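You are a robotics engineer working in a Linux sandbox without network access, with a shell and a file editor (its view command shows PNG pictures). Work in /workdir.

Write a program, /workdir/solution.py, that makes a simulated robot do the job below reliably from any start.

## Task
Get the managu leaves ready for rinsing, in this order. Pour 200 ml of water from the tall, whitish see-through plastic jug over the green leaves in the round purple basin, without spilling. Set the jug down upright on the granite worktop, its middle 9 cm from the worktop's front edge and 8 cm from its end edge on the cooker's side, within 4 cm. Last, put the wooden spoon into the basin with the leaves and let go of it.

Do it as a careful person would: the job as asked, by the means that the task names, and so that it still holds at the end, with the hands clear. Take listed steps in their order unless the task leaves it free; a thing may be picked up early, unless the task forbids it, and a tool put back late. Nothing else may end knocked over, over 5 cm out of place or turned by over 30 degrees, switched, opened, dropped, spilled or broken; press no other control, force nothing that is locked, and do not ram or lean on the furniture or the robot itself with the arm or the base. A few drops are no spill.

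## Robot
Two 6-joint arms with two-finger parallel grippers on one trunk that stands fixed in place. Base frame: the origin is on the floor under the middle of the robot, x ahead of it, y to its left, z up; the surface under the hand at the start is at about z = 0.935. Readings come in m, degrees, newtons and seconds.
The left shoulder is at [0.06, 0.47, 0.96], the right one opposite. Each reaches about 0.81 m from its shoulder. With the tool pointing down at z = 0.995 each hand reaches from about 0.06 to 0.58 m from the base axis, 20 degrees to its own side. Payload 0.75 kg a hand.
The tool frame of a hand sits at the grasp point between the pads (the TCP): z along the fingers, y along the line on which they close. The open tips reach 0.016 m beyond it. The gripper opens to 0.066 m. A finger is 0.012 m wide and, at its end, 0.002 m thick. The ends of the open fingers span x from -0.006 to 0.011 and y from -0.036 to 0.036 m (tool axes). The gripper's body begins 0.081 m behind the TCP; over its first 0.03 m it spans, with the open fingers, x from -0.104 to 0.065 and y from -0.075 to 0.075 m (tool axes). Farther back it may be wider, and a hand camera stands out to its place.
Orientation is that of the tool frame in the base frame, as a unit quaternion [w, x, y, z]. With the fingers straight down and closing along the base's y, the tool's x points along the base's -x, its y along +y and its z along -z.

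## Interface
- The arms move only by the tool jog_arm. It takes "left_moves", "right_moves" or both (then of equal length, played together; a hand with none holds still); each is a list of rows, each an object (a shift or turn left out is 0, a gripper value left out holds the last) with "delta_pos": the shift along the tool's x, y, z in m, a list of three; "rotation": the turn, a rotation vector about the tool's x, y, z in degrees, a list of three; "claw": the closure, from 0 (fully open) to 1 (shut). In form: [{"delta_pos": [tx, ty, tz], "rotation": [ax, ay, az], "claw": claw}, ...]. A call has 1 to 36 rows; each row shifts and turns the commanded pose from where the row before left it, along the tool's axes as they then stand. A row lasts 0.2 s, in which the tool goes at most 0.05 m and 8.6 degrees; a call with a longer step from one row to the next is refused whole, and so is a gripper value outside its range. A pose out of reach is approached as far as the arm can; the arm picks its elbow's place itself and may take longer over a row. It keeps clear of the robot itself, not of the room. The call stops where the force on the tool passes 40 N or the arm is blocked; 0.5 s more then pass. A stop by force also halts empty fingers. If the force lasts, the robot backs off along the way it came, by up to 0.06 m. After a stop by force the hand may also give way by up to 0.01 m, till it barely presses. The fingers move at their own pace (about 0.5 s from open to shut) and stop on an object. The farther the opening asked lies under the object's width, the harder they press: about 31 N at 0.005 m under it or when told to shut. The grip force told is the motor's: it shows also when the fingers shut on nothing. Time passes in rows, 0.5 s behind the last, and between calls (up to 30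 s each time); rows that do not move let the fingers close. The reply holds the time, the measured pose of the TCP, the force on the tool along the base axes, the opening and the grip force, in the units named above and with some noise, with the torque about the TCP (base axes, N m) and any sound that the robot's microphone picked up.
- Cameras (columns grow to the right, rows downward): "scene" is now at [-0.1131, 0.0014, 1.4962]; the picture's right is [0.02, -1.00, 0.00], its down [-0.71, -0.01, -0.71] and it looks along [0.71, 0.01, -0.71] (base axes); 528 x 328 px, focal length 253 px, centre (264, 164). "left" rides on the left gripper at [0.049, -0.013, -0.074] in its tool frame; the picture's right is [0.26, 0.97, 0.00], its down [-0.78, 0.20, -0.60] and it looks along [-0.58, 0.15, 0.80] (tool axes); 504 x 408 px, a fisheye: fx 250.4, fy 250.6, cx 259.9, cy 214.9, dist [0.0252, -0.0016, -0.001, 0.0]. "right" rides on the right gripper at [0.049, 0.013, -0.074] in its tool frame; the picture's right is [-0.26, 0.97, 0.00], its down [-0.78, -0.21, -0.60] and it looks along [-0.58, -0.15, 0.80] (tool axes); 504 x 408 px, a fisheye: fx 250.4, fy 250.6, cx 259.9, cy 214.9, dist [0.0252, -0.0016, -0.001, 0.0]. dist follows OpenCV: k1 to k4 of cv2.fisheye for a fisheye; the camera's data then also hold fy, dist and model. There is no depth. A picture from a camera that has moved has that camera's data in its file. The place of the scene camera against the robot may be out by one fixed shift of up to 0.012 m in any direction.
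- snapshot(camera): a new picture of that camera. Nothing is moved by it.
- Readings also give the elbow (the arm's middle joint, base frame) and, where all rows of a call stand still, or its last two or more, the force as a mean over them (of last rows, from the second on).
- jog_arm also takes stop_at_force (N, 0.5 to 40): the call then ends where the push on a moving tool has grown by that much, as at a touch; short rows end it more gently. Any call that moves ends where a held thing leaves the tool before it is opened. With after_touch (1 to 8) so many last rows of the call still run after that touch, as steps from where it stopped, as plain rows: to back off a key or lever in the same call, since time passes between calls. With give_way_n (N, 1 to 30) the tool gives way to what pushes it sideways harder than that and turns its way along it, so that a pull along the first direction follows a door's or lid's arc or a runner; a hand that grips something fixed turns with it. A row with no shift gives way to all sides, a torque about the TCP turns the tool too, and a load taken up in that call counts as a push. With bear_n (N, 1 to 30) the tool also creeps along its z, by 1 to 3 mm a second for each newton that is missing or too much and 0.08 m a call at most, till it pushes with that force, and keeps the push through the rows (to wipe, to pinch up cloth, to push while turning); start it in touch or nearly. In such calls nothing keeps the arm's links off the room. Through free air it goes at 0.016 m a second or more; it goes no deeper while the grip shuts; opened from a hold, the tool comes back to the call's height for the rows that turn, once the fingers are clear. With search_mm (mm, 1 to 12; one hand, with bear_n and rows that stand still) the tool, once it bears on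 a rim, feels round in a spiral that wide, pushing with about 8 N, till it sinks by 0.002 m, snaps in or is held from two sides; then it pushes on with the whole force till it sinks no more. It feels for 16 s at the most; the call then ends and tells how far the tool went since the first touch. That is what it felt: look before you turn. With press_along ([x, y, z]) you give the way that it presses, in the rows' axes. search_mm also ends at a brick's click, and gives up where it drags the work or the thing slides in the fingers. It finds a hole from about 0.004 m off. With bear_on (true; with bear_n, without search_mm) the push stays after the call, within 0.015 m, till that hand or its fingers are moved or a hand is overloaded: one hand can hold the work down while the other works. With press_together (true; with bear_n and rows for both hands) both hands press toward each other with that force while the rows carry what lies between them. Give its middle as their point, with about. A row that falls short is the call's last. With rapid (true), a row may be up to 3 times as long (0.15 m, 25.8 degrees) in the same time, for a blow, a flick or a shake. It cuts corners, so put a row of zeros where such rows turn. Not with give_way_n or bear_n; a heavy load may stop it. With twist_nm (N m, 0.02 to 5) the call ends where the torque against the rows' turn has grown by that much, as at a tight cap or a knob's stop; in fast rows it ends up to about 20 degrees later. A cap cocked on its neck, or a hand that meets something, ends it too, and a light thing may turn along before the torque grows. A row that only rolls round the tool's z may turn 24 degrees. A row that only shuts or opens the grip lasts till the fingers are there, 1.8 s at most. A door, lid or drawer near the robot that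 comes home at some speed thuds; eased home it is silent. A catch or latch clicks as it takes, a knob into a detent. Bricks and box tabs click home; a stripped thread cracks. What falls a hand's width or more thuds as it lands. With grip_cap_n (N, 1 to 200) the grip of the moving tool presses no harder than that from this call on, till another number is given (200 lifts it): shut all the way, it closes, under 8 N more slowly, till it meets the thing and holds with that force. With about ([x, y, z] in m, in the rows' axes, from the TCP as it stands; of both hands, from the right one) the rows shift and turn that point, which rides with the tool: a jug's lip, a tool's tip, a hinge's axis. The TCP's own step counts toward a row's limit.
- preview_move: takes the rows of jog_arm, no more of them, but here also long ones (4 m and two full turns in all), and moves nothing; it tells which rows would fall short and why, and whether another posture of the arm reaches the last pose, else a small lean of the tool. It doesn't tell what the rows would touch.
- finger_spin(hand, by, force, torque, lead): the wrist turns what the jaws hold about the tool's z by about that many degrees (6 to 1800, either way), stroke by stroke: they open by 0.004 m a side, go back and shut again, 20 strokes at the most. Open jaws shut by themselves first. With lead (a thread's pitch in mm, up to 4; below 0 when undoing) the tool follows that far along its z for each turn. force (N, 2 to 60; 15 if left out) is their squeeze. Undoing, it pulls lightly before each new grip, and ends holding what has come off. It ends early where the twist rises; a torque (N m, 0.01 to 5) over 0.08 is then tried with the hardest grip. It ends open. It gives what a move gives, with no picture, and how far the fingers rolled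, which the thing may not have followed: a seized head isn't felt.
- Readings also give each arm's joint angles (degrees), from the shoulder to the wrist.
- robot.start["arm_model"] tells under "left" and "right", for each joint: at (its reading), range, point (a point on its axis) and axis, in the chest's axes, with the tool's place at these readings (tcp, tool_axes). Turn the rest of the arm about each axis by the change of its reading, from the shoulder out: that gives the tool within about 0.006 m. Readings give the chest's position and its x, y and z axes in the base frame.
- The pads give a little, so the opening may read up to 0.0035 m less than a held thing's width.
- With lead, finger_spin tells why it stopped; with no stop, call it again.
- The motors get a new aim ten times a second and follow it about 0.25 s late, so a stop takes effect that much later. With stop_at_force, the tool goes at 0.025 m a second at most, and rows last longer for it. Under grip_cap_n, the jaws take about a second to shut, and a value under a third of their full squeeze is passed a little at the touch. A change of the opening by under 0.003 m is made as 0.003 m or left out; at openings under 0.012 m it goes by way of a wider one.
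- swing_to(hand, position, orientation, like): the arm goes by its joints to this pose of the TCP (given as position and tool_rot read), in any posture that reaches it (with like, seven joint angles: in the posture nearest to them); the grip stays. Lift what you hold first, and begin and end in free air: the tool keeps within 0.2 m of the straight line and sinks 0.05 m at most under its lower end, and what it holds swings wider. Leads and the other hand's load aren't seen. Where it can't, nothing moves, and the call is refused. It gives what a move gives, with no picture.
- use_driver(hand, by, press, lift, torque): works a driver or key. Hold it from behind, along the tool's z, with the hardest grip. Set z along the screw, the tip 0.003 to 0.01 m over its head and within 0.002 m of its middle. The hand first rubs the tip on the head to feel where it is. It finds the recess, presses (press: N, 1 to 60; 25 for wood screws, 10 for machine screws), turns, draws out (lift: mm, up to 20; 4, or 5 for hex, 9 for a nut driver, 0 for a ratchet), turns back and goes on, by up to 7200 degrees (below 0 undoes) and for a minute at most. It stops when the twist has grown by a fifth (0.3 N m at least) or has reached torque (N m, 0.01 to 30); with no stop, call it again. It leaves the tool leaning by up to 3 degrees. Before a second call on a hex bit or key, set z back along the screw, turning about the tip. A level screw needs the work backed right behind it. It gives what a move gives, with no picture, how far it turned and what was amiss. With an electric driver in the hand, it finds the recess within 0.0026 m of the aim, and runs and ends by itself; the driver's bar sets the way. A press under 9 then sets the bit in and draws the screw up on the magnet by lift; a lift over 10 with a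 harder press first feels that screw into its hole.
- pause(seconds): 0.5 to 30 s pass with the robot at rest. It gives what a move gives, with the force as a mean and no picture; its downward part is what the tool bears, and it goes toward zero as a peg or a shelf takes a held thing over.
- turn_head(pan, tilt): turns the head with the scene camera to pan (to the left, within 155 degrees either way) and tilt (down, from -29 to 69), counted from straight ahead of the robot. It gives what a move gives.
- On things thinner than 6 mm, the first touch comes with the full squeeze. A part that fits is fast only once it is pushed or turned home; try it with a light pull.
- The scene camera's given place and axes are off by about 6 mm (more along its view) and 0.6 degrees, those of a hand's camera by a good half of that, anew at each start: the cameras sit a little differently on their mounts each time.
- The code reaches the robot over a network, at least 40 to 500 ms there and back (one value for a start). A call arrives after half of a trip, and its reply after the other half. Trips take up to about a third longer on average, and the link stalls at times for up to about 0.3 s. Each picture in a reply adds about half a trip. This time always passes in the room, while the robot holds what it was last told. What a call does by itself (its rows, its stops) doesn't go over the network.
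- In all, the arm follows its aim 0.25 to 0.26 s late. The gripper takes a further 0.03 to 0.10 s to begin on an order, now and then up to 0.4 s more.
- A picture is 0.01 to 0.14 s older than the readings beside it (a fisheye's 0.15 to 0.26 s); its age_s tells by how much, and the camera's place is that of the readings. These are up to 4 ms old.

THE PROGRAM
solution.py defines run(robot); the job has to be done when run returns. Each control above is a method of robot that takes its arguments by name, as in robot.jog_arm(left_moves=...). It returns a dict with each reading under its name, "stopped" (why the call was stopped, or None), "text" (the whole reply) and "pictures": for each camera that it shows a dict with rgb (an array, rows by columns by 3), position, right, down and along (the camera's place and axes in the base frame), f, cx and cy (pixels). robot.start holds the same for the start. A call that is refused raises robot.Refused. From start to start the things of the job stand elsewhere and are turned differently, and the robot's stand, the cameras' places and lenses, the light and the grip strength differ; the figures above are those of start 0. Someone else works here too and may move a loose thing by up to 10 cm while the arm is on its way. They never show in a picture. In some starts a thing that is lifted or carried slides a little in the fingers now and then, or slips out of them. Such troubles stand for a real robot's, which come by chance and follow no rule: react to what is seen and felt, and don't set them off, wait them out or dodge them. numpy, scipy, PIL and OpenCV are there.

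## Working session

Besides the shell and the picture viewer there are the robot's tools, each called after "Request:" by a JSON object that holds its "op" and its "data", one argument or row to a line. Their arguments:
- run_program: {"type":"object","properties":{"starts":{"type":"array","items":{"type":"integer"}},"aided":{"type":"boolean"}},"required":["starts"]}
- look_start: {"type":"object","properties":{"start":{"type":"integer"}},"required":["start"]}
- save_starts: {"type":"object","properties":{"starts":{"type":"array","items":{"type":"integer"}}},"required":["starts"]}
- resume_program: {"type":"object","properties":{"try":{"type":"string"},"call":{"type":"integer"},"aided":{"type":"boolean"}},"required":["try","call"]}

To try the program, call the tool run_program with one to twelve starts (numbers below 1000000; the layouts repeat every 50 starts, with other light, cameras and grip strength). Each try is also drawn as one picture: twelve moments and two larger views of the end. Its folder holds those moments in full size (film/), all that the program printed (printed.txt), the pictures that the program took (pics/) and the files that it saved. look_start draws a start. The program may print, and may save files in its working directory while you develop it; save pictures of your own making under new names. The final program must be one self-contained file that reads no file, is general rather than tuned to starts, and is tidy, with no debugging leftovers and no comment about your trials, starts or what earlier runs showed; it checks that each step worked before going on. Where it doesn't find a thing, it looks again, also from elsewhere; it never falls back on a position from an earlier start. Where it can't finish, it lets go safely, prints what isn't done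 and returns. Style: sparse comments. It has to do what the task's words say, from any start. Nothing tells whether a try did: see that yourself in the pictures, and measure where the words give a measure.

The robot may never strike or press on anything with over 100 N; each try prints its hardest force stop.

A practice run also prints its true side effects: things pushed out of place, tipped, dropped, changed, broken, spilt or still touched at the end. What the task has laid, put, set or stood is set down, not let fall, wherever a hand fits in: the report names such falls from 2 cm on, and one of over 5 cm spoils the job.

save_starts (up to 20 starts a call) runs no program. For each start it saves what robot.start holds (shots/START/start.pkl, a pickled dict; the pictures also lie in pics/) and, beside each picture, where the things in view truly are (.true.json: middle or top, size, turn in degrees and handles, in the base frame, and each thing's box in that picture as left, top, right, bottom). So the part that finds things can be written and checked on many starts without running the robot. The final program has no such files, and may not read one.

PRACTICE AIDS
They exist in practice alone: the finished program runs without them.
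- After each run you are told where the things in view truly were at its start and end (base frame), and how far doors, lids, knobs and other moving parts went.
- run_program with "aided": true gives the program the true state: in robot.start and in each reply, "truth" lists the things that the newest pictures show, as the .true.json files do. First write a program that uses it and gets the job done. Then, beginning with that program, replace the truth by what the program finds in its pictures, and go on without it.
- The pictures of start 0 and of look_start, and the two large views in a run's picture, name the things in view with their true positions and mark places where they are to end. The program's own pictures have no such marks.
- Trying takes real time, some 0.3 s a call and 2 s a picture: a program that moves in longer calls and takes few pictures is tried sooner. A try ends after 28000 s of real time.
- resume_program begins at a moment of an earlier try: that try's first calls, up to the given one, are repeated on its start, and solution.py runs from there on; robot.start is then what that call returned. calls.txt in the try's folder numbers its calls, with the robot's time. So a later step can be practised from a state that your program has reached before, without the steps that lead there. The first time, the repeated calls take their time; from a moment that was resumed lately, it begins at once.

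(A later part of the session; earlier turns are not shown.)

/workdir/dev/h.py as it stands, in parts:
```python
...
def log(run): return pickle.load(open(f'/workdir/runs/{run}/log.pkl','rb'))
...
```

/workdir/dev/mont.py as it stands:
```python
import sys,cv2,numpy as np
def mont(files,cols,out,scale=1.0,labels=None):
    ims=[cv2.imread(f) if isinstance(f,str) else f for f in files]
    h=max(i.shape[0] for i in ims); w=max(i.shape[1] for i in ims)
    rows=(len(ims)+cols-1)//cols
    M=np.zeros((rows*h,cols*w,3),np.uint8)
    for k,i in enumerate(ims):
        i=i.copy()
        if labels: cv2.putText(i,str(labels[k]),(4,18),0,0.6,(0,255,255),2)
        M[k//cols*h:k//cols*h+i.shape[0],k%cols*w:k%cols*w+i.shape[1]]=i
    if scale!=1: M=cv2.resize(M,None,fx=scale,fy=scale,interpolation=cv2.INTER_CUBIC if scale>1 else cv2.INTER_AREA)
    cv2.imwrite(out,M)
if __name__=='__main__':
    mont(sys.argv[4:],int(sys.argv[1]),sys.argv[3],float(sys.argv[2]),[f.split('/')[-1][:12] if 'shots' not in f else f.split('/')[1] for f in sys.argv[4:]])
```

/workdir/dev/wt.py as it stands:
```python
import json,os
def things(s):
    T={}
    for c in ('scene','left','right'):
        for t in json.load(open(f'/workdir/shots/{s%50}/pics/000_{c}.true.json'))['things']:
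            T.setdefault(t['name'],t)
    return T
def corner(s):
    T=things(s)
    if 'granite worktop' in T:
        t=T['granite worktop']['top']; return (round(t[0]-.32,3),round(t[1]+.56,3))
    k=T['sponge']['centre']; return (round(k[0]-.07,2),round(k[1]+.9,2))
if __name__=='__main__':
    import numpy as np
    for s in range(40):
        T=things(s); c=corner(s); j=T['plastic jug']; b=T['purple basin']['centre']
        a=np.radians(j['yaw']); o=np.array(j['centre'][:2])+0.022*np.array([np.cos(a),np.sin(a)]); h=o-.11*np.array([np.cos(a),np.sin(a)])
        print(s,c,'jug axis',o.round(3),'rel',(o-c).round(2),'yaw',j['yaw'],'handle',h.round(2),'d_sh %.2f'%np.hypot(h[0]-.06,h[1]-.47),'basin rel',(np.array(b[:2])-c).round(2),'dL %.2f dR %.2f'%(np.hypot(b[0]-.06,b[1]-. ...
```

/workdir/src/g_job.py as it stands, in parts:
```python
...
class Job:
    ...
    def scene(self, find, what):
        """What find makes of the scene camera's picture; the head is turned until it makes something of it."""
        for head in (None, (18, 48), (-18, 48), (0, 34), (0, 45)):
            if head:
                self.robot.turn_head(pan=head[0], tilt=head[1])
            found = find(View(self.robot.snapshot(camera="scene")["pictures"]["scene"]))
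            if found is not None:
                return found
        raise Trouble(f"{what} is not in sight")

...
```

```bash
cd /workdir && cat src/f_plan.py; cat dev/h.py dev/rec.py dev/hooks.py dev/build.sh
```

```text
# ---------------------------------------------------------------- planning

JUG_POINTS = np.concatenate([ring(jug_radius(z), z, np.arange(0, 360, 20.0)) for z in np.arange(0, 0.2, 0.035)]
                            + [rim_points(np.arange(0, 360, 20.0)), handle_line(8) - [0.006, 0, 0]])
SPOON_POINTS = np.concatenate([grid(np.linspace(-0.15, 0.15, 21), [0], [-SPOON_AXIS]),
                               grid([0.09, 0.12], [-0.024, 0.024], [0])])
HANDLE_OPENING, RIM_OPENING, SPOON_OPENING = 0.038, 0.036, 0.032
HOVER, STAND_OFF, LAST_TILT = 0.025, 0.08, 88
LIFT = 0.025 * UP


def backed(T, by):
    return T @ pose(np.multiply.outer(by, -UP))


def coming_in(T, by=STAND_OFF):
    """The poses on the last stretch to each pose T."""
    return backed(T[..., None, :, :], np.array([by, by / 2, 0]))


def handle_grip(lean):
    """In the jug's frame: one finger between handle and wall, pointing along the wall and down by lean."""
    z = rx(-lean)[:, 1]
    return pose(np.array([-0.106, 0, 0.16]) + 0.003 * z, frame(z, -UP))


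def rim_grip(angle, lean, flip):
    depth = JUG_HEIGHT - 0.012
    wall = pose(ring(jug_radius(depth) - JUG_WALL / 2, depth, 0.0)[0], ry(np.degrees(JUG_FLARE)))
    return pose(np.zeros(3), rz(angle)) @ wall @ pose(np.zeros(3), rx(180 + lean) @ rz(90 + flip))


def spoon_grips():
    """Grips across the spoon's handle, in its frame, with the tips at the worktop, and how well each is liked."""
    along, lean, roll, flip = grid(np.arange(-0.11, 0.04, 0.02), range(-50, 51, 10), range(-28, 29, 14), (0, 180)).T
    R = rx(roll) @ ry(180 - lean) @ rz(flip)
    tips = np.stack([along, 0 * along, 0.004 * np.abs(np.sin(np.radians(lean))) - SPOON_AXIS], -1)
    return pose(tips - 0.016 * R[..., 2], R), 1 - (lean / 120) ** 2 - 12 * (along - 0.02) ** 2 - (np.abs(roll) / 37) ** 1.5


def pouring(spot, bearing, tilt):
    """The jug on its way from upright beside the basin to pouring, with its lip over spot."""
    back = np.interp(tilt, [0, 30, 50, 65], [0.125, 0.08, 0.035, 0])
    height = np.interp(tilt, [0, 30, 50, 65], [JUG_HEIGHT + HOVER, 0.225, 0.205, 0.185])
    lip = spot - np.multiply.outer(back, heading(bearing)) + np.multiply.outer(height, UP)
    return pose(lip, rz(bearing) @ ry(tilt)) @ pose(-LIP)


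def lying(basin, bearing, roll):
    """The spoon with its bowl on the leaves and its handle on the basin's rim."""
    run, rise = 0.21, BASIN_HEIGHT - LEAVES_HEIGHT
    R = rz(bearing) @ ry(np.degrees(np.arctan2(rise, run))) @ rx(roll)
    rim = basin - (BASIN_RIM - 0.01) * heading(bearing) + (BASIN_HEIGHT + SPOON_AXIS) * UP
    return pose(rim + (np.hypot(run, rise) + 0.015 - SPOON_LENGTH / 2) * R[..., 0], R)


def jug_ease(room, jugs):
    points = apply(jugs, JUG_POINTS)
    return np.minimum(room.basin_gap(points), room.kitchen_gap(points)).min((-1, -2)) / 0.02


def plan_pour(arm, room, grip):
    """The ease of the best way to pour with this grip, the spot under the lip, and the bearing."""
    best = (-9, None, None)
    offsets = [*grid((0.035, 0.06), (0, 0.02, 0.04)), (0.085, 0), (0.075, 0.035), (0.055, 0.06)]
    for bearing, (short, aside) in itertools.product(range(-156, -43, 8), offsets):
        spot = room.basin - short * heading(bearing) - aside * heading(bearing + 90)
        jugs = pouring(spot, bearing, np.linspace(0, LAST_TILT, 12))
        ease = min(arm.ease(jugs @ grip, room.gap_without_jug, 0.02), jug_ease(room, jugs))
        ease *= 1 - abs(bearing + 100) / 300 - 6 * (short - 0.035 + aside)
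        best = max(best, (ease, spot, bearing), key=lambda plan: plan[0])
    return best


def taking_ease(arm, room, jugs, grip):
    """The ease of coming to standing jugs with this grip and of lifting them."""
    T = jugs @ grip
    way = np.concatenate([coming_in(T), shifted(T, UP * 0.04)[..., None, :, :]], -3)
    return arm.ease(way, room.gap_without_jug, HANDLE_OPENING)


def plan_carry(arm, room, start, ends, grip):
    """The ease of the best way to carry the jug from start to one of the ends, and its poses.

    Where the wrist would pass through straight, the hand rises or dips its fingers on the way."""
    t = (1 - np.cos(np.linspace(0, np.pi, 25)[:, None])) / 2
    choices = grid((0, 0.05), (0, 0.03, 0.06, 0.1, 0.15), range(0, 25, 6), (0.6, 1, 2, 3, 5))
    swerve, rise, dip, delay = choices.T[..., None, None]
    arch = np.minimum(1.3 * np.sin(np.pi * t ** delay), 1)
    best, held = (-np.inf, None, None), start @ grip
    at_start = min(arm.ease(held[None], room.gap_without_jug, 0.02, 8), jug_ease(room, start[None]))
    for end in sorted(ends, key=lambda end: -np.trace(end[:3, :3] @ start[:3, :3].T)):
        if best[0] > 0.85:
            break
        outward = unit(((start[:3, 3] + end[:3, 3]) / 2 - room.basin) * [1, 1, 0])
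        turn = rotvec(end[:3, :3] @ start[:3, :3].T)
        places = start[:3, 3] + t * (end - start)[:3, 3] + arch * (swerve * outward + rise * UP)
        hands = pose(places, rot(t * turn) @ start[:3, :3]) @ grip
        hands[..., :3, :3] = hands[..., :3, :3] @ ry((arch * dip)[..., 0])
        ease = np.minimum(arm.ease(hands, room.gap_without_jug, 0.02, 8), jug_ease(room, hands @ inv(grip)))
        worth = ease - np.abs(ease) * (swerve + 2 * rise + 0.015 * dip + 0.001 * abs(turn[2])).ravel()
        best = max(best, (worth.max(), ease[np.argmax(worth)], hands[np.argmax(worth)]), key=lambda plan: plan[0])
    return best[1] - min(at_start - 0.2, 0), best[2] @ inv(grip)


def plan_turn(arm, room, places, worth):
    """A grip on the rim and a way to shift the jug to one of the places; worth rates jugs that stand there."""
    yaw = azimuth(room.jug[:3, 0])
    choices = grid(range(len(places)), np.arange(-190, 191, 10))
    t = np.linspace(0, 1, 13)
    lines = room.jug[:3, 3] + t[:, None] * (places[choices[:, 0].astype(int), None] - room.jug[:3, 3])
    paths = pose(lines + HOVER * UP, rz(yaw + t * choices[:, 1:]))
    spare = max(1 - jug_ease(room, room.jug[None]), 0)
    value = np.minimum(worth(shifted(paths[:, -1], -HOVER * UP)), jug_ease(room, paths) + spare)
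    value -= np.abs(choices[:, 1]) / 600 + np.linalg.norm(lines[:, -1] - lines[:, 0], axis=1) / 2
    angle, lean, flip = grid([a for a in range(45, 316, 15) if abs(a - 180) > 20], range(-45, 46, 15), (0, 180)).T
    grips = rim_grip(angle, lean, flip)
    fit = arm.ease(coming_in(room.jug @ grips, 0.06), lambda points: room.gap(points[..., 8 * len(FINGER):, :]))
    fit = np.minimum(fit, 1 - (lean / 70) ** 2)
    grips, fit = grips[fit > 0.2], fit[fit > 0.2]
    best = (0, None, None)
    for k in np.argsort(-value)[:60]:
        if value[k] <= best[0] or not len(grips):
            break
        way = np.concatenate([paths[k] @ grips[:, None], coming_in(shifted(paths[k, -1], -HOVER * UP) @ grips, 0.06)], 1)
        ease = value[k] * np.maximum(np.minimum(arm.ease(way, room.gap_without_jug, 0.02), fit), 0) ** 0.5
        best = max(best, (ease.max(), grips[np.argmax(ease)], paths[k]), key=lambda plan: plan[0])
    return best


def reaching_ease(arm, room, T):
    """The ease of coming down to these poses along the fingers, and of rising from them."""
    way = np.concatenate([coming_in(T, 0.055), shifted(T, LIFT)[..., None, :, :]], -3)
    ease = np.full(T.shape[:-2], -1.0)
    steep = T[..., 2, 2] < -0.6
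    ease[steep] = arm.ease(way[steep], room.low_hand_gap, SPOON_OPENING)
    return ease


def laying_ease(arm, room, grips):
    """For each grip on the spoon, the ease of the best way to lay it into the basin, and the spoon's pose there."""
    bearing, roll = grid(range(0, 360, 12), range(-45, 46, 15)).T
    spoons = lying(room.basin, bearing, roll)
    handle_end = apply(spoons, heading(180) * SPOON_LENGTH / 2)
    liking = np.minimum(np.minimum(room.kitchen_gap(handle_end), room.jug_gap(handle_end)) / 0.03, 1 - (roll / 70) ** 2)
    liking *= 1 - np.abs(wrap(bearing - azimuth(room.spoon[:3, 0]))) / 900
    ease = reaching_ease(arm, room, spoons @ grips[:, None]) * np.maximum(liking, 0)
    return ease.max(1), spoons[np.argmax(ease, 1)]


def picking_ease(arm, room, spoon, grips):
    """The fingertips are to be over the worktop."""
    T = spoon @ grips
    return np.minimum(reaching_ease(arm, room, T), (backed(T, -0.016)[..., 0, 3] - room.corner[0] - 0.015) / 0.015)


def aloft(arm, spoon, height, pull, level):
    """The spoon raised to this height, drawn toward the shoulder, and levelled to this share."""
    x = spoon[:3, 0]
    turned = pose(spoon[:3, 3], rot(level * np.degrees(np.arcsin(x[2])) * heading(azimuth(x) + 90)) @ spoon[:3, :3])
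    inward = unit((shoulder(arm.side) - spoon[:3, 3]) * [1, 1, 0])
    return shifted(turned, max(TOP + height - apply(turned, SPOON_POINTS)[:, 2].min(), 0) * UP + pull * inward)


def plan_spoon_way(arm, room, start, end, grip):
    """The ease of the best low way to carry the spoon from start to end, over the worktop, and its joint readings."""
    choices = grid((0.03, 0.08, 0.136, 0.16), (0, 0.05, 0.1), (0, 0.05, 0.1), (0, 1))
    stops = np.array([[start, aloft(arm, start, h, a, k), aloft(arm, end, h, b, k), end] for h, a, b, k in choices])
    stops = arm.calibration.readings(stops @ grip)
    t, chance = np.linspace(0, 1, 17)[1:, None], np.random.default_rng(0)
    wanted = np.interp(np.arange(48), [0, 12, 35, 47], [0.01, 0.02, 0.02, 0.01])
    spare = np.maximum(0.008 - room.wall_gap(apply(np.array([start, end]), SPOON_POINTS)).min(1), 0)
    spare = np.interp(np.arange(48), [0, 12, 35, 47], [spare[0], 0, 0, spare[1]])
    for _ in range(5):
        paths = (stops[:, :-1, None] + t * np.diff(stops, axis=1)[:, :, None]).reshape(len(stops), -1, 6)
        ease = np.minimum(joint_margin(paths).min(1) / 6, 1)
        free = ease > 0
        spoons = arm.calibration.tool(paths[free]) @ inv(grip)
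        points = apply(spoons, SPOON_POINTS)
        gap = np.min([room.low_gap(points).min(-1) + spare, points[..., 2].min(-1) - TOP,
                      spoons[..., 0, 3] - room.corner[0] - 0.025, arm.clearance(paths[free], room.low_hand_gap, 0.012)], 0)
        ease[free] = np.minimum(ease[free], (gap / wanted).min(1))
        worth = np.where(free, ease, -9) - np.nan_to_num(np.abs(np.diff(stops, axis=1)).sum((1, 2))) / 2000
        worth[free] -= 8 * spoons[..., 2, 3].max(1)
        order = np.argsort(-worth)
        if ease[order[0]] < -1.5:
            break
        stops = np.repeat(stops[order[:3]], 16, 0)
        stops[:, 1:3] += chance.normal(size=(48, 2, 6)) * 0.15 * (np.arange(48) % 16)[:, None, None]
    return ease[order[0]], paths[order[0]]


def plan_spoon(arm, room):
    """A grip on the spoon, and a better place on the worktop if it cannot go into the basin from where it lies."""
    grips, liking = spoon_grips()
    picking = picking_ease(arm, room, room.spoon, grips) * liking
    laying, ends = laying_ease(arm, room, grips)
    laying *= liking
    direct = np.minimum(picking, laying) * (1 + 0.2 * np.maximum(picking, laying))
    plans = [(1.5 * direct[k], grips[k], ends[k], False) for k in np.argsort(-direct)[:8]]
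    if direct.max() < 0.55:
        first, second = np.argsort(-picking)[:80], np.argsort(-laying)[:80]
        turns = (-30, -15, 0, 15, 30, 165, 180, 195)
        for x, y, turn in grid(np.arange(0.06, 0.23, 0.04), np.arange(-0.09, 0.1, 0.03), turns):
            spoon = pose([room.corner[0] + x, min(room.spoon[1, 3], room.basin[1] - 0.2) + y, TOP + SPOON_AXIS], rz(turn))
            points = apply(spoon, SPOON_POINTS)
            if min(room.low_gap(points).min(), room.basin_gap(points).min()) > 0.025 and (turn < 90 or x > 0.08):
                there = np.minimum(picking[first], picking_ease(arm, room, spoon, grips[first]))
                onward = np.minimum(laying[second], picking_ease(arm, room, spoon, grips[second]) * liking[second])
                worth = min(there.max(), onward.max()) * (1 + 0.2 * max(there.max(), onward.max()))
                worth *= 1 - abs(wrap(turn - azimuth(room.spoon[:3, 0]))) / 900 - 1.5 * max(0.14 - x, 0) - 0.1 * abs(y)
                plans.append((worth, grips[first[np.argmax(there)]], spoon, True))
    for worth, grip, end, on_worktop in sorted(plans, key=lambda plan: -plan[0])[:30]:
        if worth > 0.08 and plan_spoon_way(arm, room, shifted(room.spoon, LIFT), shifted(end, LIFT), grip)[0] > 0.3:
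            return grip, end if on_worktop else None
    return None, None
import glob,pickle,sys,json,time
sys.path.insert(0,'/workdir/dev')
exec(''.join(open(f).read() for f in sorted(glob.glob('/workdir/src/[a-y]_*.py'))))
from mont import mont
from wt import things,corner
np.set_printoptions(precision=4,suppress=True,linewidth=170)
def start(s): return pickle.load(open(f'/workdir/shots/{s}/start.pkl','rb'))
def tool_of(d,side):
    q=d[side+'_tool_rot']; return pose(d[side+'_position'],Rotation.from_quat([*q[1:],q[0]]).as_matrix())
def calib(d,side): return Calibration(side,tool_of(d,side),View(d['pictures'][side]).told)
def loadview(f):
    d=json.load(open(f[:-4]+'.json')); d['rgb']=cv2.imread(f)[...,::-1].copy(); return View(d)
def truejug(t):
    if isinstance(t,int): t=things(t)['plastic jug']
    return np.array([*(np.array(t['centre'])+.0166*heading(t['yaw']))[:2],t['yaw']])
def show(v,pts,z=2,half=110,at=None):
    px=[v.project(p) for p in pts]; c=np.concatenate(px).mean(0) if at is None else at
    A=np.array([[z,0,-(c[0]-half)*z],[0,z,-(c[1]-half)*z]],float)
    a=cv2.warpAffine(np.ascontiguousarray(v.rgb[...,::-1]),A,(int(2*half*z),)*2,flags=cv2.INTER_CUBIC)
    for p,col in zip(px,[(0,0,255),(255,0,0),(0,200,0),(0,200,200)]*9):
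        for u in np.nan_to_num(p)*z+A[:,2]: cv2.circle(a,(int(u[0]*16),int(u[1]*16)),14,col,-1,cv2.LINE_AA,4)
    return a
def log(run): return pickle.load(open(f'/workdir/runs/{run}/log.pkl','rb'))
class Fake: pass
def rebuild(run,upto=10**9,calibrating=None):
    """arms and views from a log; calibrating: set of call numbers, default first 5 right and 6 left"""
    L=log(run); r=Fake(); r.start=L[0][2]; room=Room(); A={s:Arm(r,s,room) for s in ('left','right')}; A['left'].partner=A['right']; A['right'].partner=A['left']; V={}; n={'left':0,'right':0}
    for i,(name,kw,d) in enumerate(L[:upto+1]):
        if name in('jog_arm','pause'):
            for a in A.values(): a.note(d)
        if name=='snapshot':
            c=kw['camera']; v=View(d['pictures'][c]); v.truth={t['name']:t for t in d.get('truth',[])}; v.cam=c; v.tools={s:a.q for s,a in A.items()}
            if c!='scene':
                A[c].hooded(v); n[c]+=1
                if (i in calibrating if calibrating else n[c]<=(5 if c=='right' else 6)): A[c].calibration.add(v)
            V[i]=v
    return A,V,L
def jugpose(t):
    return pose(t['centre'],rz(t['yaw'])@ry(t['tilt']))@pose([.0166,0,-.106])
def notes(run,names=None,upto=10**9):
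    """the hooked calls of a run: (call number, name, result, arguments), with the views made again"""
    L=log(run); N=pickle.load(open(f'/workdir/runs/{run}/notes.pkl','rb')); cache={}
    def back(x):
        if isinstance(x,tuple) and x[0]=='view':
            name,kw,d=L[x[1]]; v=View(d['pictures'][kw['camera']]); v.T=x[2]; v.seen=x[3]; v.index=x[1]; v.truth={t['name']:t for t in d.get('truth',[])}; return v
        return [back(y) for y in x] if isinstance(x,list) else x
    return [(i,n,back(r),back(a)) for i,n,r,a in N if i<=upto and (names is None or n in names)]
exec(open('/workdir/dev/standing.py').read())
def cases(run,kind):
    out,pics=pickle.load(open(f'/workdir/dev/set/{run}.pkl','rb'))
    def mk(x):
        v=View(pics[x[0]][0]); v.T=x[1]; v.seen=np.unpackbits(x[2])[:v.seen.size].reshape(v.seen.shape); v.truth=pics[x[0]][1]; v.index=x[0]; return v
    for k,vs,T,r,w in out:
        if k==kind: yield [mk(x) for x in vs],T,r,w
SETS=sorted(f.split('/')[-1][:-4] for f in glob.glob('/workdir/dev/set/*.pkl'))


# ======== dev only
import pickle, time, traceback
np.set_printoptions(precision=3, suppress=True, linewidth=200)
class Rec:
    def __init__(s, robot):
        s.r=robot; s.start=robot.start; s.Refused=robot.Refused; s.log=[('start',{},robot.start)]; s.clock=0; s.truth={}; s.see(robot.start)
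    def see(s,d):
        s.clock=d.get('clock',s.clock)
        for t in d.get('truth',[]) or []: s.truth[t['name']]=t
        if d.get('stopped'): say('STOPPED',d['stopped'])
        for k in d:
            if 'sound' in k or 'hear' in k or 'out of reach' in k: say('NOTE',k,d[k])
    def __getattr__(s,name):
        def f(**kw):
            d=getattr(s.r,name)(**kw); s.log.append((name,kw,d)); s.see(d); return d
        return f
REC=None
NOTES=[]
def say(*a):
    print('[%d %.0f]'%(len(REC.log)-1,REC.clock) if REC else '',*[('%.3f'%x if isinstance(x,float) else x) for x in a],flush=True)
def jp(T):
    return None if T is None else '(%.4f %.4f %.4f y%.1f t%.1f)'%(*T[:3,3],azimuth(T[:3,0]) if T[2,2]>.7 else azimuth(T[:3,2]),tilt_of(T))
def tj():
    t=REC.truth.get('plastic jug')
    if not t: return ''
    if t['tilt']<10: return 'true(%.3f %.3f %.3f y%d t%d)'%(*(np.array(t['centre'])+.0166*heading(t['yaw']))[:2],t['foot_top_z'][0],t['yaw'],t['tilt'])
    return 'true(y%d t%d)'%(t['yaw'],t['tilt'])
def plain(x):
    if isinstance(x,View): return ('view',x.index if hasattr(x,'index') else None,x.T.copy(),x.seen)
    if isinstance(x,(list,tuple)): return [plain(y) for y in x]
    return x if isinstance(x,(np.ndarray,float,int,str,np.number)) else None
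def keep(name,r,a): NOTES.append((len(REC.log)-1,name,plain(r),plain(a)))
_vi=View.__init__
def _vinit(s,d):
    _vi(s,d); s.index=len(REC.log)-1
View.__init__=_vinit
def hook(name,show,cls=None):
    f=getattr(cls,name) if cls else globals()[name]
    def g(*a,**k):
        r=f(*a,**k)
        keep(name,r,a)
        m=show(r,*a)
        if m is not None: say(name,m)
        return r
    setattr(cls,name,g) if cls else globals().__setitem__(name,g)
exec(HOOKS)
_run=run
def run(robot):
    global REC
    REC=Rec(robot); t0=time.process_time()
    try: _run(REC)
    except Exception: traceback.print_exc(limit=-4); print(traceback.format_exc().splitlines()[-1])
    finally:
        say('end cpu',time.process_time()-t0)
        if type(robot).__name__!='Replay': pickle.dump(REC.log,open('log.pkl','wb')); pickle.dump(NOTES,open('notes.pkl','wb'))
exec(STANDING)
import warnings; warnings.simplefilter('ignore')
QUIET=lambda r,*a:None
def _fj(r,views,near):
    if r[0] is None: return 'None'
    try: w=read_standing_water([v for v in views if evidence(v,r[0],round_edges)>0],r[0])
    except Exception: w=None
    return f'{jp(r[0])} need{r[1]} {tj()} water {w and round(w)}' if r[1]==0 or abs(wrap(azimuth(r[0][:3,0])-REC.truth.get('plastic jug',{}).get('yaw',0)))>5 else None
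hook('find_jug',_fj)
hook('find_corner',QUIET)
hook('find_basin',lambda r,v:'None' if r is None and v.dist is None else None)
def _fs(r,views,c):
    t=REC.truth.get('wooden spoon')
    if len(views)==3: return 'None (3)' if r is None else None
    if r is None or t is None: return 'None' if r is None else None
    d=rz(-t['yaw'])@(r[:3,3]-t['centre'])
    if np.abs(d).max()>.006 or not lies_flat(r): return '%s off %s tilt %d'%(jp(r),(d*1e3).round(),t['tilt'])
hook('find_spoon',_fs)
hook('fit_standing',QUIET)
hook('fit_held',QUIET)
hook('see_standing',lambda r,j,off:f'align {(1e3*(r-j.room.jug[:3,3]))[:2].round()}' if off>.02 and apart(r,j.room.jug[:3,3])>.012 else None,Job)
hook('read_water',lambda r,*a:f'low share {r[2]:.2f} V {r[1]:.0f}' if r[2]<=.62 else None)
WL=[]
hook('see_water',lambda r,j,*a:WL.append('%.1f:%.0f'%(tilt_of(j.held),r)),Job)
hook('see_held',lambda r,j:None if r else f'not seen {jp(j.held)}',Job)
hook('tip_back',lambda r,j:(f'full {j.full and round(j.full)} poured {j.poured:.0f} '+' '.join(WL),WL.clear())[0],Job)
hook('wood_in_basin',lambda r,*a:f'{r*1e4:.1f} cm2' if r else None)
hook('plan_turn',lambda r,*a:f'{r[0]:.2f} {jp(r[2][-1]) if r[0] else None}')
hook('plan_carry',lambda r,*a:f'{r[0]:.2f} top {r[1][:,2,3].max()-TOP:.2f} roll {np.degrees(np.abs(r[1][:,2,1]).max()):.0f}' if r[0]<.7 or np.abs(r[1][:,2,1]).max()>.07 else None)
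def gs(g): return '(a%.2f l%d r%d f%d)'%(g[0,3]+.016*g[0,2],round(np.degrees(np.arcsin(g[0,2]))),round(np.degrees(np.arcsin(g[1,2]))),g[0,0]>0)
hook('plan_spoon',lambda r,arm,*a:f'{arm.side[0]} {None if r[0] is None else gs(r[0])} {jp(r[1])}')
hook('take_spoon',QUIET,Job)
hook('lay_spoon',lambda r,j,s:f'b{azimuth(s[:3,0]):.0f} roll {np.degrees(np.arcsin(s[2,1]/.94)):.0f}',Job)
hook('look_round',lambda r,j:f'corner {j.room.corner[:2]} L {j.left.calibration.x[3:6].round()} R {j.right.calibration.x[[0,3,4,5]].round()}',Job)
#!/bin/bash
cd /workdir; cat src/[a-y]_*.py > solution.py
if [ "$1" != final ]; then python3 - "$@" <<'P'
import sys
h=open('dev/hooks.py').read()+''.join(open(f).read() for f in sys.argv[1:])
open('solution.py','a').write('\nSTANDING='+repr(open('dev/standing.py').read())+'\nHOOKS='+repr(h)+'\n'+open('dev/rec.py').read())
P
fi
python3 -m py_compile solution.py && wc -l solution.py
```

```bash
cd /workdir && cat runs/029_start32/printed.txt | head -40; cat > /tmp/a.py <<'E'
exec(open('/workdir/dev/h.py').read())
L=log('029_start32')
for i in (79,80,83,84,85,86,88,89):
    n,kw,d=L[i]
    print(i,n,{k:(len(v) if isinstance(v,list) else v) for k,v in kw.items()}, d['left_joint angles'], d['left_position'], d['left_ft_force'], d['left_ft_torque'])
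    if i in(83,84):
        for r in list(kw.values())[0][:8]: print('   ',{k:np.round(v,4) for k,v in r.items()})
        print(d['text'][:900])
E
python3 /tmp/a.py
```

```text
[32 73] find_jug (0.5103 0.2200 0.9372 y-180.0 t0.1) need0 true(0.511 0.220 0.935 y180 t0) water 325
[35 80] look_round corner [0.342 0.334] L [-0.  0. -1.] R [-1.  2.  1. -1.]
[37 80] fake shift [0.   0.06 0.  ]
Setback: the jug at its known place is not seen.
[47 104] find_jug (0.5100 0.2202 0.9380 y179.9 t0.1) need0 true(0.511 0.220 0.935 y180 t0) water 329
[56 126] find_jug (0.5102 0.2199 0.9378 y180.0 t0.1) need0 true(0.511 0.220 0.935 y180 t0) water None
[83 165] plan_carry 1.00 top 0.09 roll 12
[84 166] STOPPED stopped in row 4 (left hand): the force on the tool passed its limit at 40 N (the readings are from after the stop); the commanded pose is now the measured one
Setback: the left hand was stopped: stopped in row 4 (left hand): the force on the tool passed its limit at 40 N (the readings are from after the stop); the commanded pose is now the measured one.
[86 170] tip_back full None poured 0 
[88 172] plan_carry 1.00 top 0.09 roll 12
[132 262] tip_back full 320 poured 201 63.6:329 66.9:316 69.6:320 70.8:317 72.3:325 73.4:299 75.5:244 77.5:195 78.7:147 78.8:143 80.0:122 80.3:117
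[152 303] find_jug (0.4299 0.2374 0.9384 y-90.7 t0.2) need0 true(0.430 0.238 0.935 y-90 t0) water None
[166 336] plan_spoon r (a0.03 l10 r-14 f1) (0.4820 -0.2677 0.9410 y-15.0 t0.0)
Setback: the spoon is not where it was.
[188 400] find_spoon (0.4909 -0.2611 0.9410 y3.9 t0.0) off [ 8.  0. -2.] tilt 0
[188 400] plan_spoon r (a-0.01 l40 r0 f0) None
[210 456] lay_spoon b48 roll 0
[213 457] wood_in_basin 44.0 cm2
Done: about 201 ml poured, the jug at its place, the spoon in the basin.
[213 457] end cpu 92.658
79 jog_arm {'left_moves': 3} [5.6, 45.8, 0.0, 44.1, 82.4, 84.1, -88.4] [0.6152, 0.2175, 1.1008] [-4.2, 1.1, 1.1] [0.16, -0.02, -0.15]
80 jog_arm {'left_moves': 12} [5.7, 47.3, 0.0, 34.6, 80.9, 85.0, -81.3] [0.6171, 0.2172, 1.1342] [-29.6, 2.1, -12.1] [-0.27, -0.54, 0.31]
83 jog_arm {'right_moves': 9} [5.7, 47.3, 0.0, 34.4, 80.9, 85.1, -81.3] [0.6171, 0.2171, 1.1341] [-24.2, 2.5, -10.0] [-0.23, -0.55, 0.3]
    {'delta_pos': array([0.0064, 0.0038, 0.0066]), 'rotation': array([ 0.214 , -1.3436,  0.7848])}
    {'delta_pos': array([0.0139, 0.0078, 0.0118]), 'rotation': array([ 0.876 , -2.6261,  1.4285])}
    {'delta_pos': array([0.0236, 0.0123, 0.0132]), 'rotation': array([ 2.4047, -3.653 ,  1.6764])}
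    {'delta_pos': array([0.0259, 0.0133, 0.0059]), 'rotation': array([ 3.5535, -3.1093,  0.9521])}
    {'delta_pos': array([ 0.0175,  0.0092, -0.0008]), 'rotation': array([ 2.8559, -1.6895,  0.1748])}
    {'delta_pos': array([ 0.0086,  0.0046, -0.0018]), 'rotation': array([ 1.5329, -0.7207, -0.0535])}
    {}
    {}
clock: 164.6
left_position: [0.6171, 0.2171, 1.1341]
left_tool_rot: [0.466, 0.534, 0.535, -0.46]
left_ft_force: [-24.2, 2.5, -10.0]
left_mean force: [-25.12, 1.89, -9.88]
left_ft_torque: [-0.23, -0.55, 0.3]
left_opening: 0.0132
left_grasp_force: 25.8
left_joint angles: [5.7, 47.3, 0.0, 34.4, 80.9, 85.1, -81.3]
left_elbow: [0.3199, 0.4439, 1.1199]
right_position: [0.4789, -0.0872, 1.268]
right_tool_rot: [-0.485, 0.857, 0.05, 0.164]
right_ft_force: [-23.0, -10.5, -21.4]
right_mean force: [-22.62, -11.28, -19.82]
right_ft_torque: [0.11, -0.21, -0.27]
right_opening: 0.066
right_grasp_force: 0.1
right_joint angles: [29.8, 21.9, 0.0, 38.7, 40.7, 71.8, -152.4]
right_elbow: [0.205, -0.387, 1.2159]
right joints allow a turn about the tool's z of: [320.0, -20.0]
chest position: [0.0002, 0.0, 0.9599]
chest axes: [[1.0, 0.0, -0.0001], [0.0, 1.0, 0.0], [0.0001, 0.0, 1.0]]
head pan, tilt: [1.7, 35.3]
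84 jog_arm {'left_moves': 29} [5.2, 46.1, 0.0, 42.2, 80.5, 82.2, -85.1] [0.6252, 0.2221, 1.1027] [-27.3, 1.9, -7.6] [-0.04, -0.38, 0.35]
    {'delta_pos': array([ 0.0002, -0.    , -0.0012]), 'rotation': array([-0.6332, -0.0162, -0.1084])}
    {'delta_pos': array([ 0.0005, -0.0001, -0.0027]), 'rotation': array([-1.4009, -0.0339, -0.2396])}
    {'delta_pos': array([ 0.0008, -0.0002, -0.0048]), 'rotation': array([-2.4416, -0.0578, -0.4175])}
    {'delta_pos': array([ 0.001 , -0.0002, -0.0055]), 'rotation': array([-2.7885, -0.0617, -0.4766])}
    {'delta_pos': array([ 0.0011, -0.0003, -0.0059]), 'rotation': array([-2.9421, -0.058 , -0.5029])}
    {'delta_pos': array([ 0.0013, -0.0003, -0.006 ]), 'rotation': array([-2.9426, -0.0264, -0.506 ])}
    {'delta_pos': array([ 0.0011, -0.0002, -0.006 ]), 'rotation': array([-2.9423, -0.0566, -0.5069])}
    {'delta_pos': array([ 0.0011, -0.0002, -0.006 ]), 'rotation': array([-2.9421, -0.0399, -0.5087])}
clock: 166.4
left_position: [0.6252, 0.2221, 1.1027]
left_tool_rot: [0.463, 0.515, 0.56, -0.454]
left_ft_force: [-27.3, 1.9, -7.6]
left_ft_torque: [-0.04, -0.38, 0.35]
left_opening: 0.0132
left_grasp_force: 25.9
left_joint angles: [5.2, 46.1, 0.0, 42.2, 80.5, 82.2, -85.1]
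left_elbow: [0.316, 0.4469, 1.125]
right_position: [0.479, -0.0872, 1.2684]
right_tool_rot: [-0.485, 0.857, 0.05, 0.165]
right_ft_force: [-4.8, -1.7, -3.0]
right_ft_torque: [-0.07, -0.05, 0.04]
right_opening: 0.066
right_grasp_force: 0.1
right_joint angles: [29.8, 22.0, 0.0, 38.6, 40.7, 71.8, -152.4]
right_elbow: [0.205, -0.387, 1.2159]
left joints allow a turn about the tool's z of: [90.0, -260.0]
chest position: [0.0001, 0.0, 0.9599]
chest axes: [[1.0, 0.0, 0.0], [0.0, 1.0, 0.0], [0.0, 0.0, 1.0]]
head pan, tilt: [1.7, 35.3]
stops so far: 1, the hardest at 40 N
stopped in row 4 (left hand): the force on the tool passed
85 jog_arm {'left_moves': 3} [5.3, 46.2, 0.0, 42.0, 80.5, 82.2, -85.1] [0.6253, 0.2219, 1.1026] [-26.2, 3.0, -6.6] [-0.1, -0.33, 0.33]
86 jog_arm {'left_moves': 6} [5.3, 46.2, 0.0, 41.9, 80.5, 82.3, -85.1] [0.6253, 0.2217, 1.1026] [-22.7, 2.3, -5.8] [-0.02, -0.33, 0.24]
88 jog_arm {'right_moves': 4} [5.3, 46.3, 0.0, 41.9, 80.5, 82.3, -85.1] [0.6253, 0.2216, 1.1026] [-4.9, 1.6, -0.8] [0.13, -0.31, 0.14]
89 jog_arm {'left_moves': 29} [11.7, -4.8, 0.0, 102.7, 36.9, 18.6, -37.7] [0.5533, 0.3283, 1.1461] [4.5, 0.3, -11.2] [0.34, -0.2, -0.05]
```

```bash
cd /workdir && cat runs/029_start26/printed.txt | head -40; cat > /tmp/a.py <<'E'
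exec(open('/workdir/dev/h.py').read())
L=log('029_start26')
ims=[]
for i in range(55,104):
    n,kw,d=L[i]
    if n=='turn_head': print(i,kw)
    if n=='snapshot' and kw['camera']=='scene':
        im=d['pictures']['scene']['rgb'][...,::-1].copy(); cv2.putText(im,str(i),(5,25),0,.8,(0,0,255),2); ims.append(im); print(i,'scene')
while len(ims)%3: ims.append(ims[0]*0)
cv2.imwrite('/tmp/m.png',np.vstack([np.hstack(ims[k:k+3]) for k in range(0,len(ims),3)]))
E
python3 /tmp/a.py; cat src/d_find.py
```

```text
[28 59] find_jug (0.4957 0.3127 0.9397 y-169.0 t0.3) need0 true(0.499 0.311 0.935 y-170 t0) water 355
[31 66] look_round corner [0.242 0.382] L [-3.  0.  1.] R [-0.  2.  0. -1.]
[33 66] fake shift [-0.05  0.02  0.  ]
Setback: the jug at its known place is not seen.
[44 93] find_jug (0.4970 0.3118 0.9385 y155.4 t0.2) need1 true(0.499 0.311 0.935 y-170 t0) water None
[52 114] find_jug (0.4977 0.3116 0.9383 y-169.1 t0.1) need0 true(0.499 0.311 0.935 y-170 t0) water 354
[59 131] find_jug (0.4977 0.3115 0.9378 y-168.9 t0.1) need0 true(0.499 0.311 0.935 y-170 t0) water None
[62 131] find_basin None
[94 169] find_basin None
[96 171] find_basin None
[98 173] find_basin None
[102 186] plan_carry 1.00 top 0.06 roll 6
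[149 275] tip_back full 341 poured 203 65.3:335 67.9:344 69.5:347 69.6:339 71.8:344 72.8:324 74.6:281 75.9:237 77.9:184 78.8:154 78.9:150 79.1:139 79.1:138
[169 312] find_jug (0.3321 0.2882 0.9389 y-81.2 t0.1) need0 true(0.333 0.291 0.935 y-81 t0) water None
[183 342] plan_spoon r (a-0.01 l0 r0 f1) (0.4220 -0.1905 0.9410 y165.0 t0.0)
[203 389] lay_spoon b165 roll 0
[218 410] plan_spoon r (a-0.01 l20 r0 f0) None
[239 467] lay_spoon b120 roll -30
[242 468] wood_in_basin 52.4 cm2
Done: about 203 ml poured, the jug at its place, the spoon in the basin.
[242 468] end cpu 91.712
62 scene
63 {'pan': 18, 'tilt': 48}
64 scene
94 scene
95 {'pan': 18, 'tilt': 48}
96 scene
97 {'pan': -18, 'tilt': 48}
98 scene
99 {'pan': 0, 'tilt': 34}
100 scene


# ---------------------------------------------------------------- finding things

BASIN_RIM, BASIN_FOOT, BASIN_HEIGHT, LEAVES_HEIGHT = 0.139, 0.103, 0.116, 0.04
SPOON_LENGTH, SPOON_AXIS = 0.299, 0.006
PLAN_STEP = 0.002
PLAN_X, PLAN_Y = np.arange(0.08, 0.9, PLAN_STEP), np.arange(-0.65, 0.65, PLAN_STEP)


def leeway(view, place):
    """How much wider than usual to look across an edge, to allow for a few millimetres at this place."""
    return max(1.0, 0.003 * view.focal[0] / np.linalg.norm(view.eye - place - 0.1 * UP))


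def search_round(view, image, contrast, outline, xs, ys):
    """The best place for a round thing with this outline, and the share of the outline that shows there."""
    best = (None, -1.0)
    places = grid(xs, ys, [TOP])
    away = np.linalg.norm((view.eye - places)[:, :2], axis=1)
    for band in np.unique(np.round(away / 0.04)):
        part = places[np.round(away / 0.04) == band]
        edges = outline(np.array([0.04 * band + 1e-3, 0, view.eye[2] - TOP]))
        px, across = edges.pixels(view, pose(part, rz(azimuth(view.eye - part))))
        score = edge_score(view, image, px, across * leeway(view, part[0]), contrast) / len(edges.points)
        if score.max() > best[1]:
            best = part[np.argmax(score), :2], score.max()
    return best


def basin_edges(eye):
    a = np.arange(0.0, 360.0, 5.0)
    facing = heading(a) @ eye - BASIN_FOOT - (BASIN_RIM - BASIN_FOOT) * eye[2] / BASIN_HEIGHT
    return (Edges(ring(BASIN_RIM, BASIN_HEIGHT - 0.002, a), heading(a + 90), heading(a), facing < 0)
            + Edges(ring(BASIN_FOOT, 0.003, a), heading(a + 90), heading(a), facing > 0.03))


def find_basin(view):
    """The middle of the purple basin's foot, or None; it may look nearer or farther than the camera's data say."""
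    place, share = search_round(view, view.purple, 20, basin_edges, np.arange(0.2, 0.8, 0.008), np.arange(-0.4, 0.4, 0.008))
    if share < 0.25:
        return None

    def placing(y):
        foot = np.append(y[:2], TOP)
        return pose(foot + y[2] * (foot + 0.07 * UP - view.eye))

    def model(y):
        return [rigid(view, view.purple, 25, basin_edges, placing, y)]

    return np.append(fit_edges(model, [*place, 0], np.array([0.02, 0.02, 0.04]), (6, 4, 2), 16)[0][:2], TOP)


def spot_jug(view, near=(0.48, 0.23), within=0.32):
    """The middle of the jug's foot, from its body's outline alone, or None."""
    span = np.arange(-within, within, 0.005)
    place, share = search_round(view, view.white, 20, round_edges, near[0] + span, near[1] + span)
    return np.append(place, TOP) if share > 0.3 else None


def evidence(view, T, outline):
    """How many points of this outline of the jug show, less those that fail to."""
    px, across = outline(apply(inv(T), view.eye)).pixels(view, T)
    return edge_score(view, view.white, px, across * leeway(view, T[:3, 3]), 20) - 0.35 * view.inside(px).sum()


def find_jug(views, near):
    """The standing jug's pose from those pictures that agree with the newest, and how many more are needed."""
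    place = spot_jug(views[-1], near, 0.13)
    views = [v for v in views if place is not None and evidence(v, pose(place), round_edges) > 0]
    if not views:
        return None, 1
    turns = pose(fit_standing(views, pose(place), round_edges)[0][:3, 3], rz(np.arange(0.0, 360.0, 4.0)))
    T, shares = fit_standing(views, max(turns, key=lambda T: sum(evidence(v, T, jug_edges) for v in views)))
    return T, max(3 - sum(share > 0.45 for share in shares), int(sum(evidence(v, T, handle_edges) for v in views) < 20))


def grainy(view):
    """From 0 to 1, how speckled each place of the plan looks."""
    flat, seen = view.plan(PLAN_X, PLAN_Y)
    grey = np.log(flat.astype(np.float32).mean(-1) + 25)
    grain = cv2.cornerMinEigenVal(grey - cv2.GaussianBlur(grey, (0, 0), 3), 5)
    colour = cv2.blur(flat, (5, 5)).astype(float) + 1
    grain = np.sqrt(np.maximum(grain, 0)) * (colour.min(-1) > 0.62 * colour.max(-1))
    return seen * np.clip(grain / np.percentile(grain[seen], 92), 0, 1)


def bare_worktop(views, fresh=4):
    """The places of the plan where one of the newest pictures shows the same speckles as another picture."""
    grains = []
    for view in views[::-1]:
        flat, seen = view.plan(PLAN_X, PLAN_Y)
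        grey = np.log(flat.astype(np.float32).mean(-1) + 25)
        grain = np.clip(cv2.GaussianBlur(grey, (0, 0), 0.7) - cv2.GaussianBlur(grey, (0, 0), 2), -0.08, 0.08) * seen
        grains.append(grain / np.sqrt(cv2.blur(grain ** 2, (7, 7)) + 1e-4))
    return np.max([cv2.blur(a * b, (9, 9)) for k, a in enumerate(grains[:fresh]) for b in grains[k + 1:]], 0) > 0.55


def find_corner(granite, contrast):
    """Where the granite ends at the front and on the left, or None; its map spreads a little over the edges."""
    total, band = cv2.integral(np.float32(granite)), 12
    i, j = np.meshgrid(np.arange(band, 250), np.arange(len(PLAN_Y) - 300, len(PLAN_Y) - 3 * band), indexing="ij")

    def mean(i0, i1, j0, j1):
        return (total[i1, j1] - total[i0, j1] - total[i1, j0] + total[i0, j0]) / ((i1 - i0) * (j1 - j0))

    front = mean(i, i + band, j - 200, j) - mean(i - band, i, j - 200, j + band)
    end = mean(i, i + 60, j - band, j) - mean(i - band, i + 60, j, j + band)
    beyond = mean(i, i + 40, j, j + 3 * band)
    k = np.unravel_index(np.argmax(2 * front + end - beyond), i.shape)
    return np.array([PLAN_X[i[k] + 2], PLAN_Y[j[k] - 4], TOP]) if min(front[k], end[k]) > contrast else None


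def spoon_mask(points):
    """For points in the spoon's frame, which has x toward the bowl: 1 within its outline, -1 just outside, else 0."""
    x, y = points[..., 0], np.abs(points[..., 1])
    half = np.maximum(0.0055, 0.024 * np.sqrt(np.maximum(1 - ((x - 0.1065) / 0.043) ** 2, 0)))
    depth = np.minimum(half - y, SPOON_LENGTH / 2 - np.abs(x))
    return np.tanh(depth / 0.001) * (depth > -0.008)


SPOON_PATCH = grid(np.arange(-0.156, 0.16, 0.006), np.arange(-0.03, 0.031, 0.0025), [0])
SPOON_PATCH = SPOON_PATCH[spoon_mask(SPOON_PATCH) != 0]


def wood_at(view, points, corner):
    """From -1 to 1, how wooden these points look; 0 where they are hidden or not seen against the worktop."""
    px, rays = view.project(points), points - view.eye
    behind = view.eye + rays * (view.eye[2] - TOP) / np.maximum(-rays[..., 2:], 1e-3)
    on_worktop = (corner[0] < behind[..., 0]) & (behind[..., 0] < corner[0] + 0.55) & (behind[..., 1] < corner[1])
    return view.sample(view.wood, px) * (view.inside(px) & on_worktop)


def spoon_score(views, spoons, corner):
    wood = sum(wood_at(view, apply(spoons, SPOON_PATCH), corner) for view in views)
    return wood @ spoon_mask(SPOON_PATCH) / len(SPOON_PATCH)


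def fit_spoon(views, corner, spoon, spread, hinge=np.zeros(3)):
    """The spoon's pose that suits the pictures best, with about this spread of its shifts and turns about the hinge."""
    def placing(x):
        return spoon @ pose(hinge + x[..., :3], rot(x[..., 3:])) @ pose(-hinge)

    chance, x, ways = np.random.default_rng(0), np.zeros(6), np.diag(spread)
    for _ in range(14):
        tries = x + chance.normal(size=(120, len(ways))) @ ways
        score = spoon_score(views, placing(tries), corner) - np.abs(tries) @ [0.8, 0.3, 0.3, 0, 0.0005, 0.0005]
        best = tries[np.argsort(-score)[:16]]
        x, ways = best.mean(0), (best - x) / 4
    return placing(x)


def shows_spoon(view, corner, spoon):
    points = SPOON_PATCH[spoon_mask(SPOON_PATCH) > 0.9]
    wood = wood_at(view, apply(spoon, points), corner)
    parts = [wood[(wood != 0) & (np.abs(points[:, 0] - x) < 0.025)] for x in np.arange(-0.125, 0.13, 0.05)]
    shares = [np.mean(part > 0) for part in parts if len(part) > 8]
    return len(shares) > 1 and np.mean(shares) > 0.7


def lies_flat(spoon):
    return np.abs(spoon[2, 3] - TOP - SPOON_AXIS) + np.abs(spoon[2, 0]) * SPOON_LENGTH / 2 < 0.014


def find_spoon(views, corner):
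    """The pose of the wooden spoon in pictures from several places, or None."""
    heights = np.arange(SPOON_AXIS, 0.14, 0.008)
    places = np.stack(np.meshgrid(PLAN_X[::2], PLAN_Y[::2], TOP + heights), -1).reshape(-1, 3)
    places = places[wood_at(views[-1], places, corner) > 0]
    places = places[sum(wood_at(view, places, corner) for view in views) > 0.4 * len(views)]
    if len(places) < 30:
        return None
    a, b = np.random.default_rng(0).choice(places, (2, 4000))
    lines = pose((a + b) / 2, rz(azimuth(b - a)) @ ry(np.degrees(np.arcsin(unit(a - b)[:, 2]))))
    axis = np.multiply.outer(np.arange(-0.18, 0.18, 0.006), heading(0))
    length = sum(wood_at(view, apply(lines, axis), corner) + 1 for view in views).sum(1)
    spoons = (lines[np.argsort(-length)[:40:5], None, None] @ pose(axis[:, None], rz(np.array([0, 180])))).reshape(-1, 4, 4)
    spoon = fit_spoon(views, corner, spoons[np.argmax(spoon_score(views, spoons, corner))], [0.015, 0.006, 0.008, 0, 5, 3])
    if lies_flat(spoon):
        spoon = pose([*spoon[:2, 3], TOP + SPOON_AXIS], rz(azimuth(spoon[:3, 0])))
        spoon = fit_spoon(views[-1:], corner, spoon, [0.01, 0.004, 0, 0, 0, 2])
    shown = [shows_spoon(view, corner, spoon) for view in views]
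    return spoon if shown[-1] and sum(shown) >= 2 else None


def wood_in_basin(view, basin):
    """The area of wood that shows through the basin's mouth."""
    places = grid(*[np.arange(-0.12, 0.12, PLAN_STEP)] * 2, [BASIN_HEIGHT])
    px = view.project(basin + places[np.hypot(places[:, 0], places[:, 1]) < 0.12])
    return PLAN_STEP ** 2 * np.sum((view.sample(view.wood, px) > 0) & view.inside(px))
```

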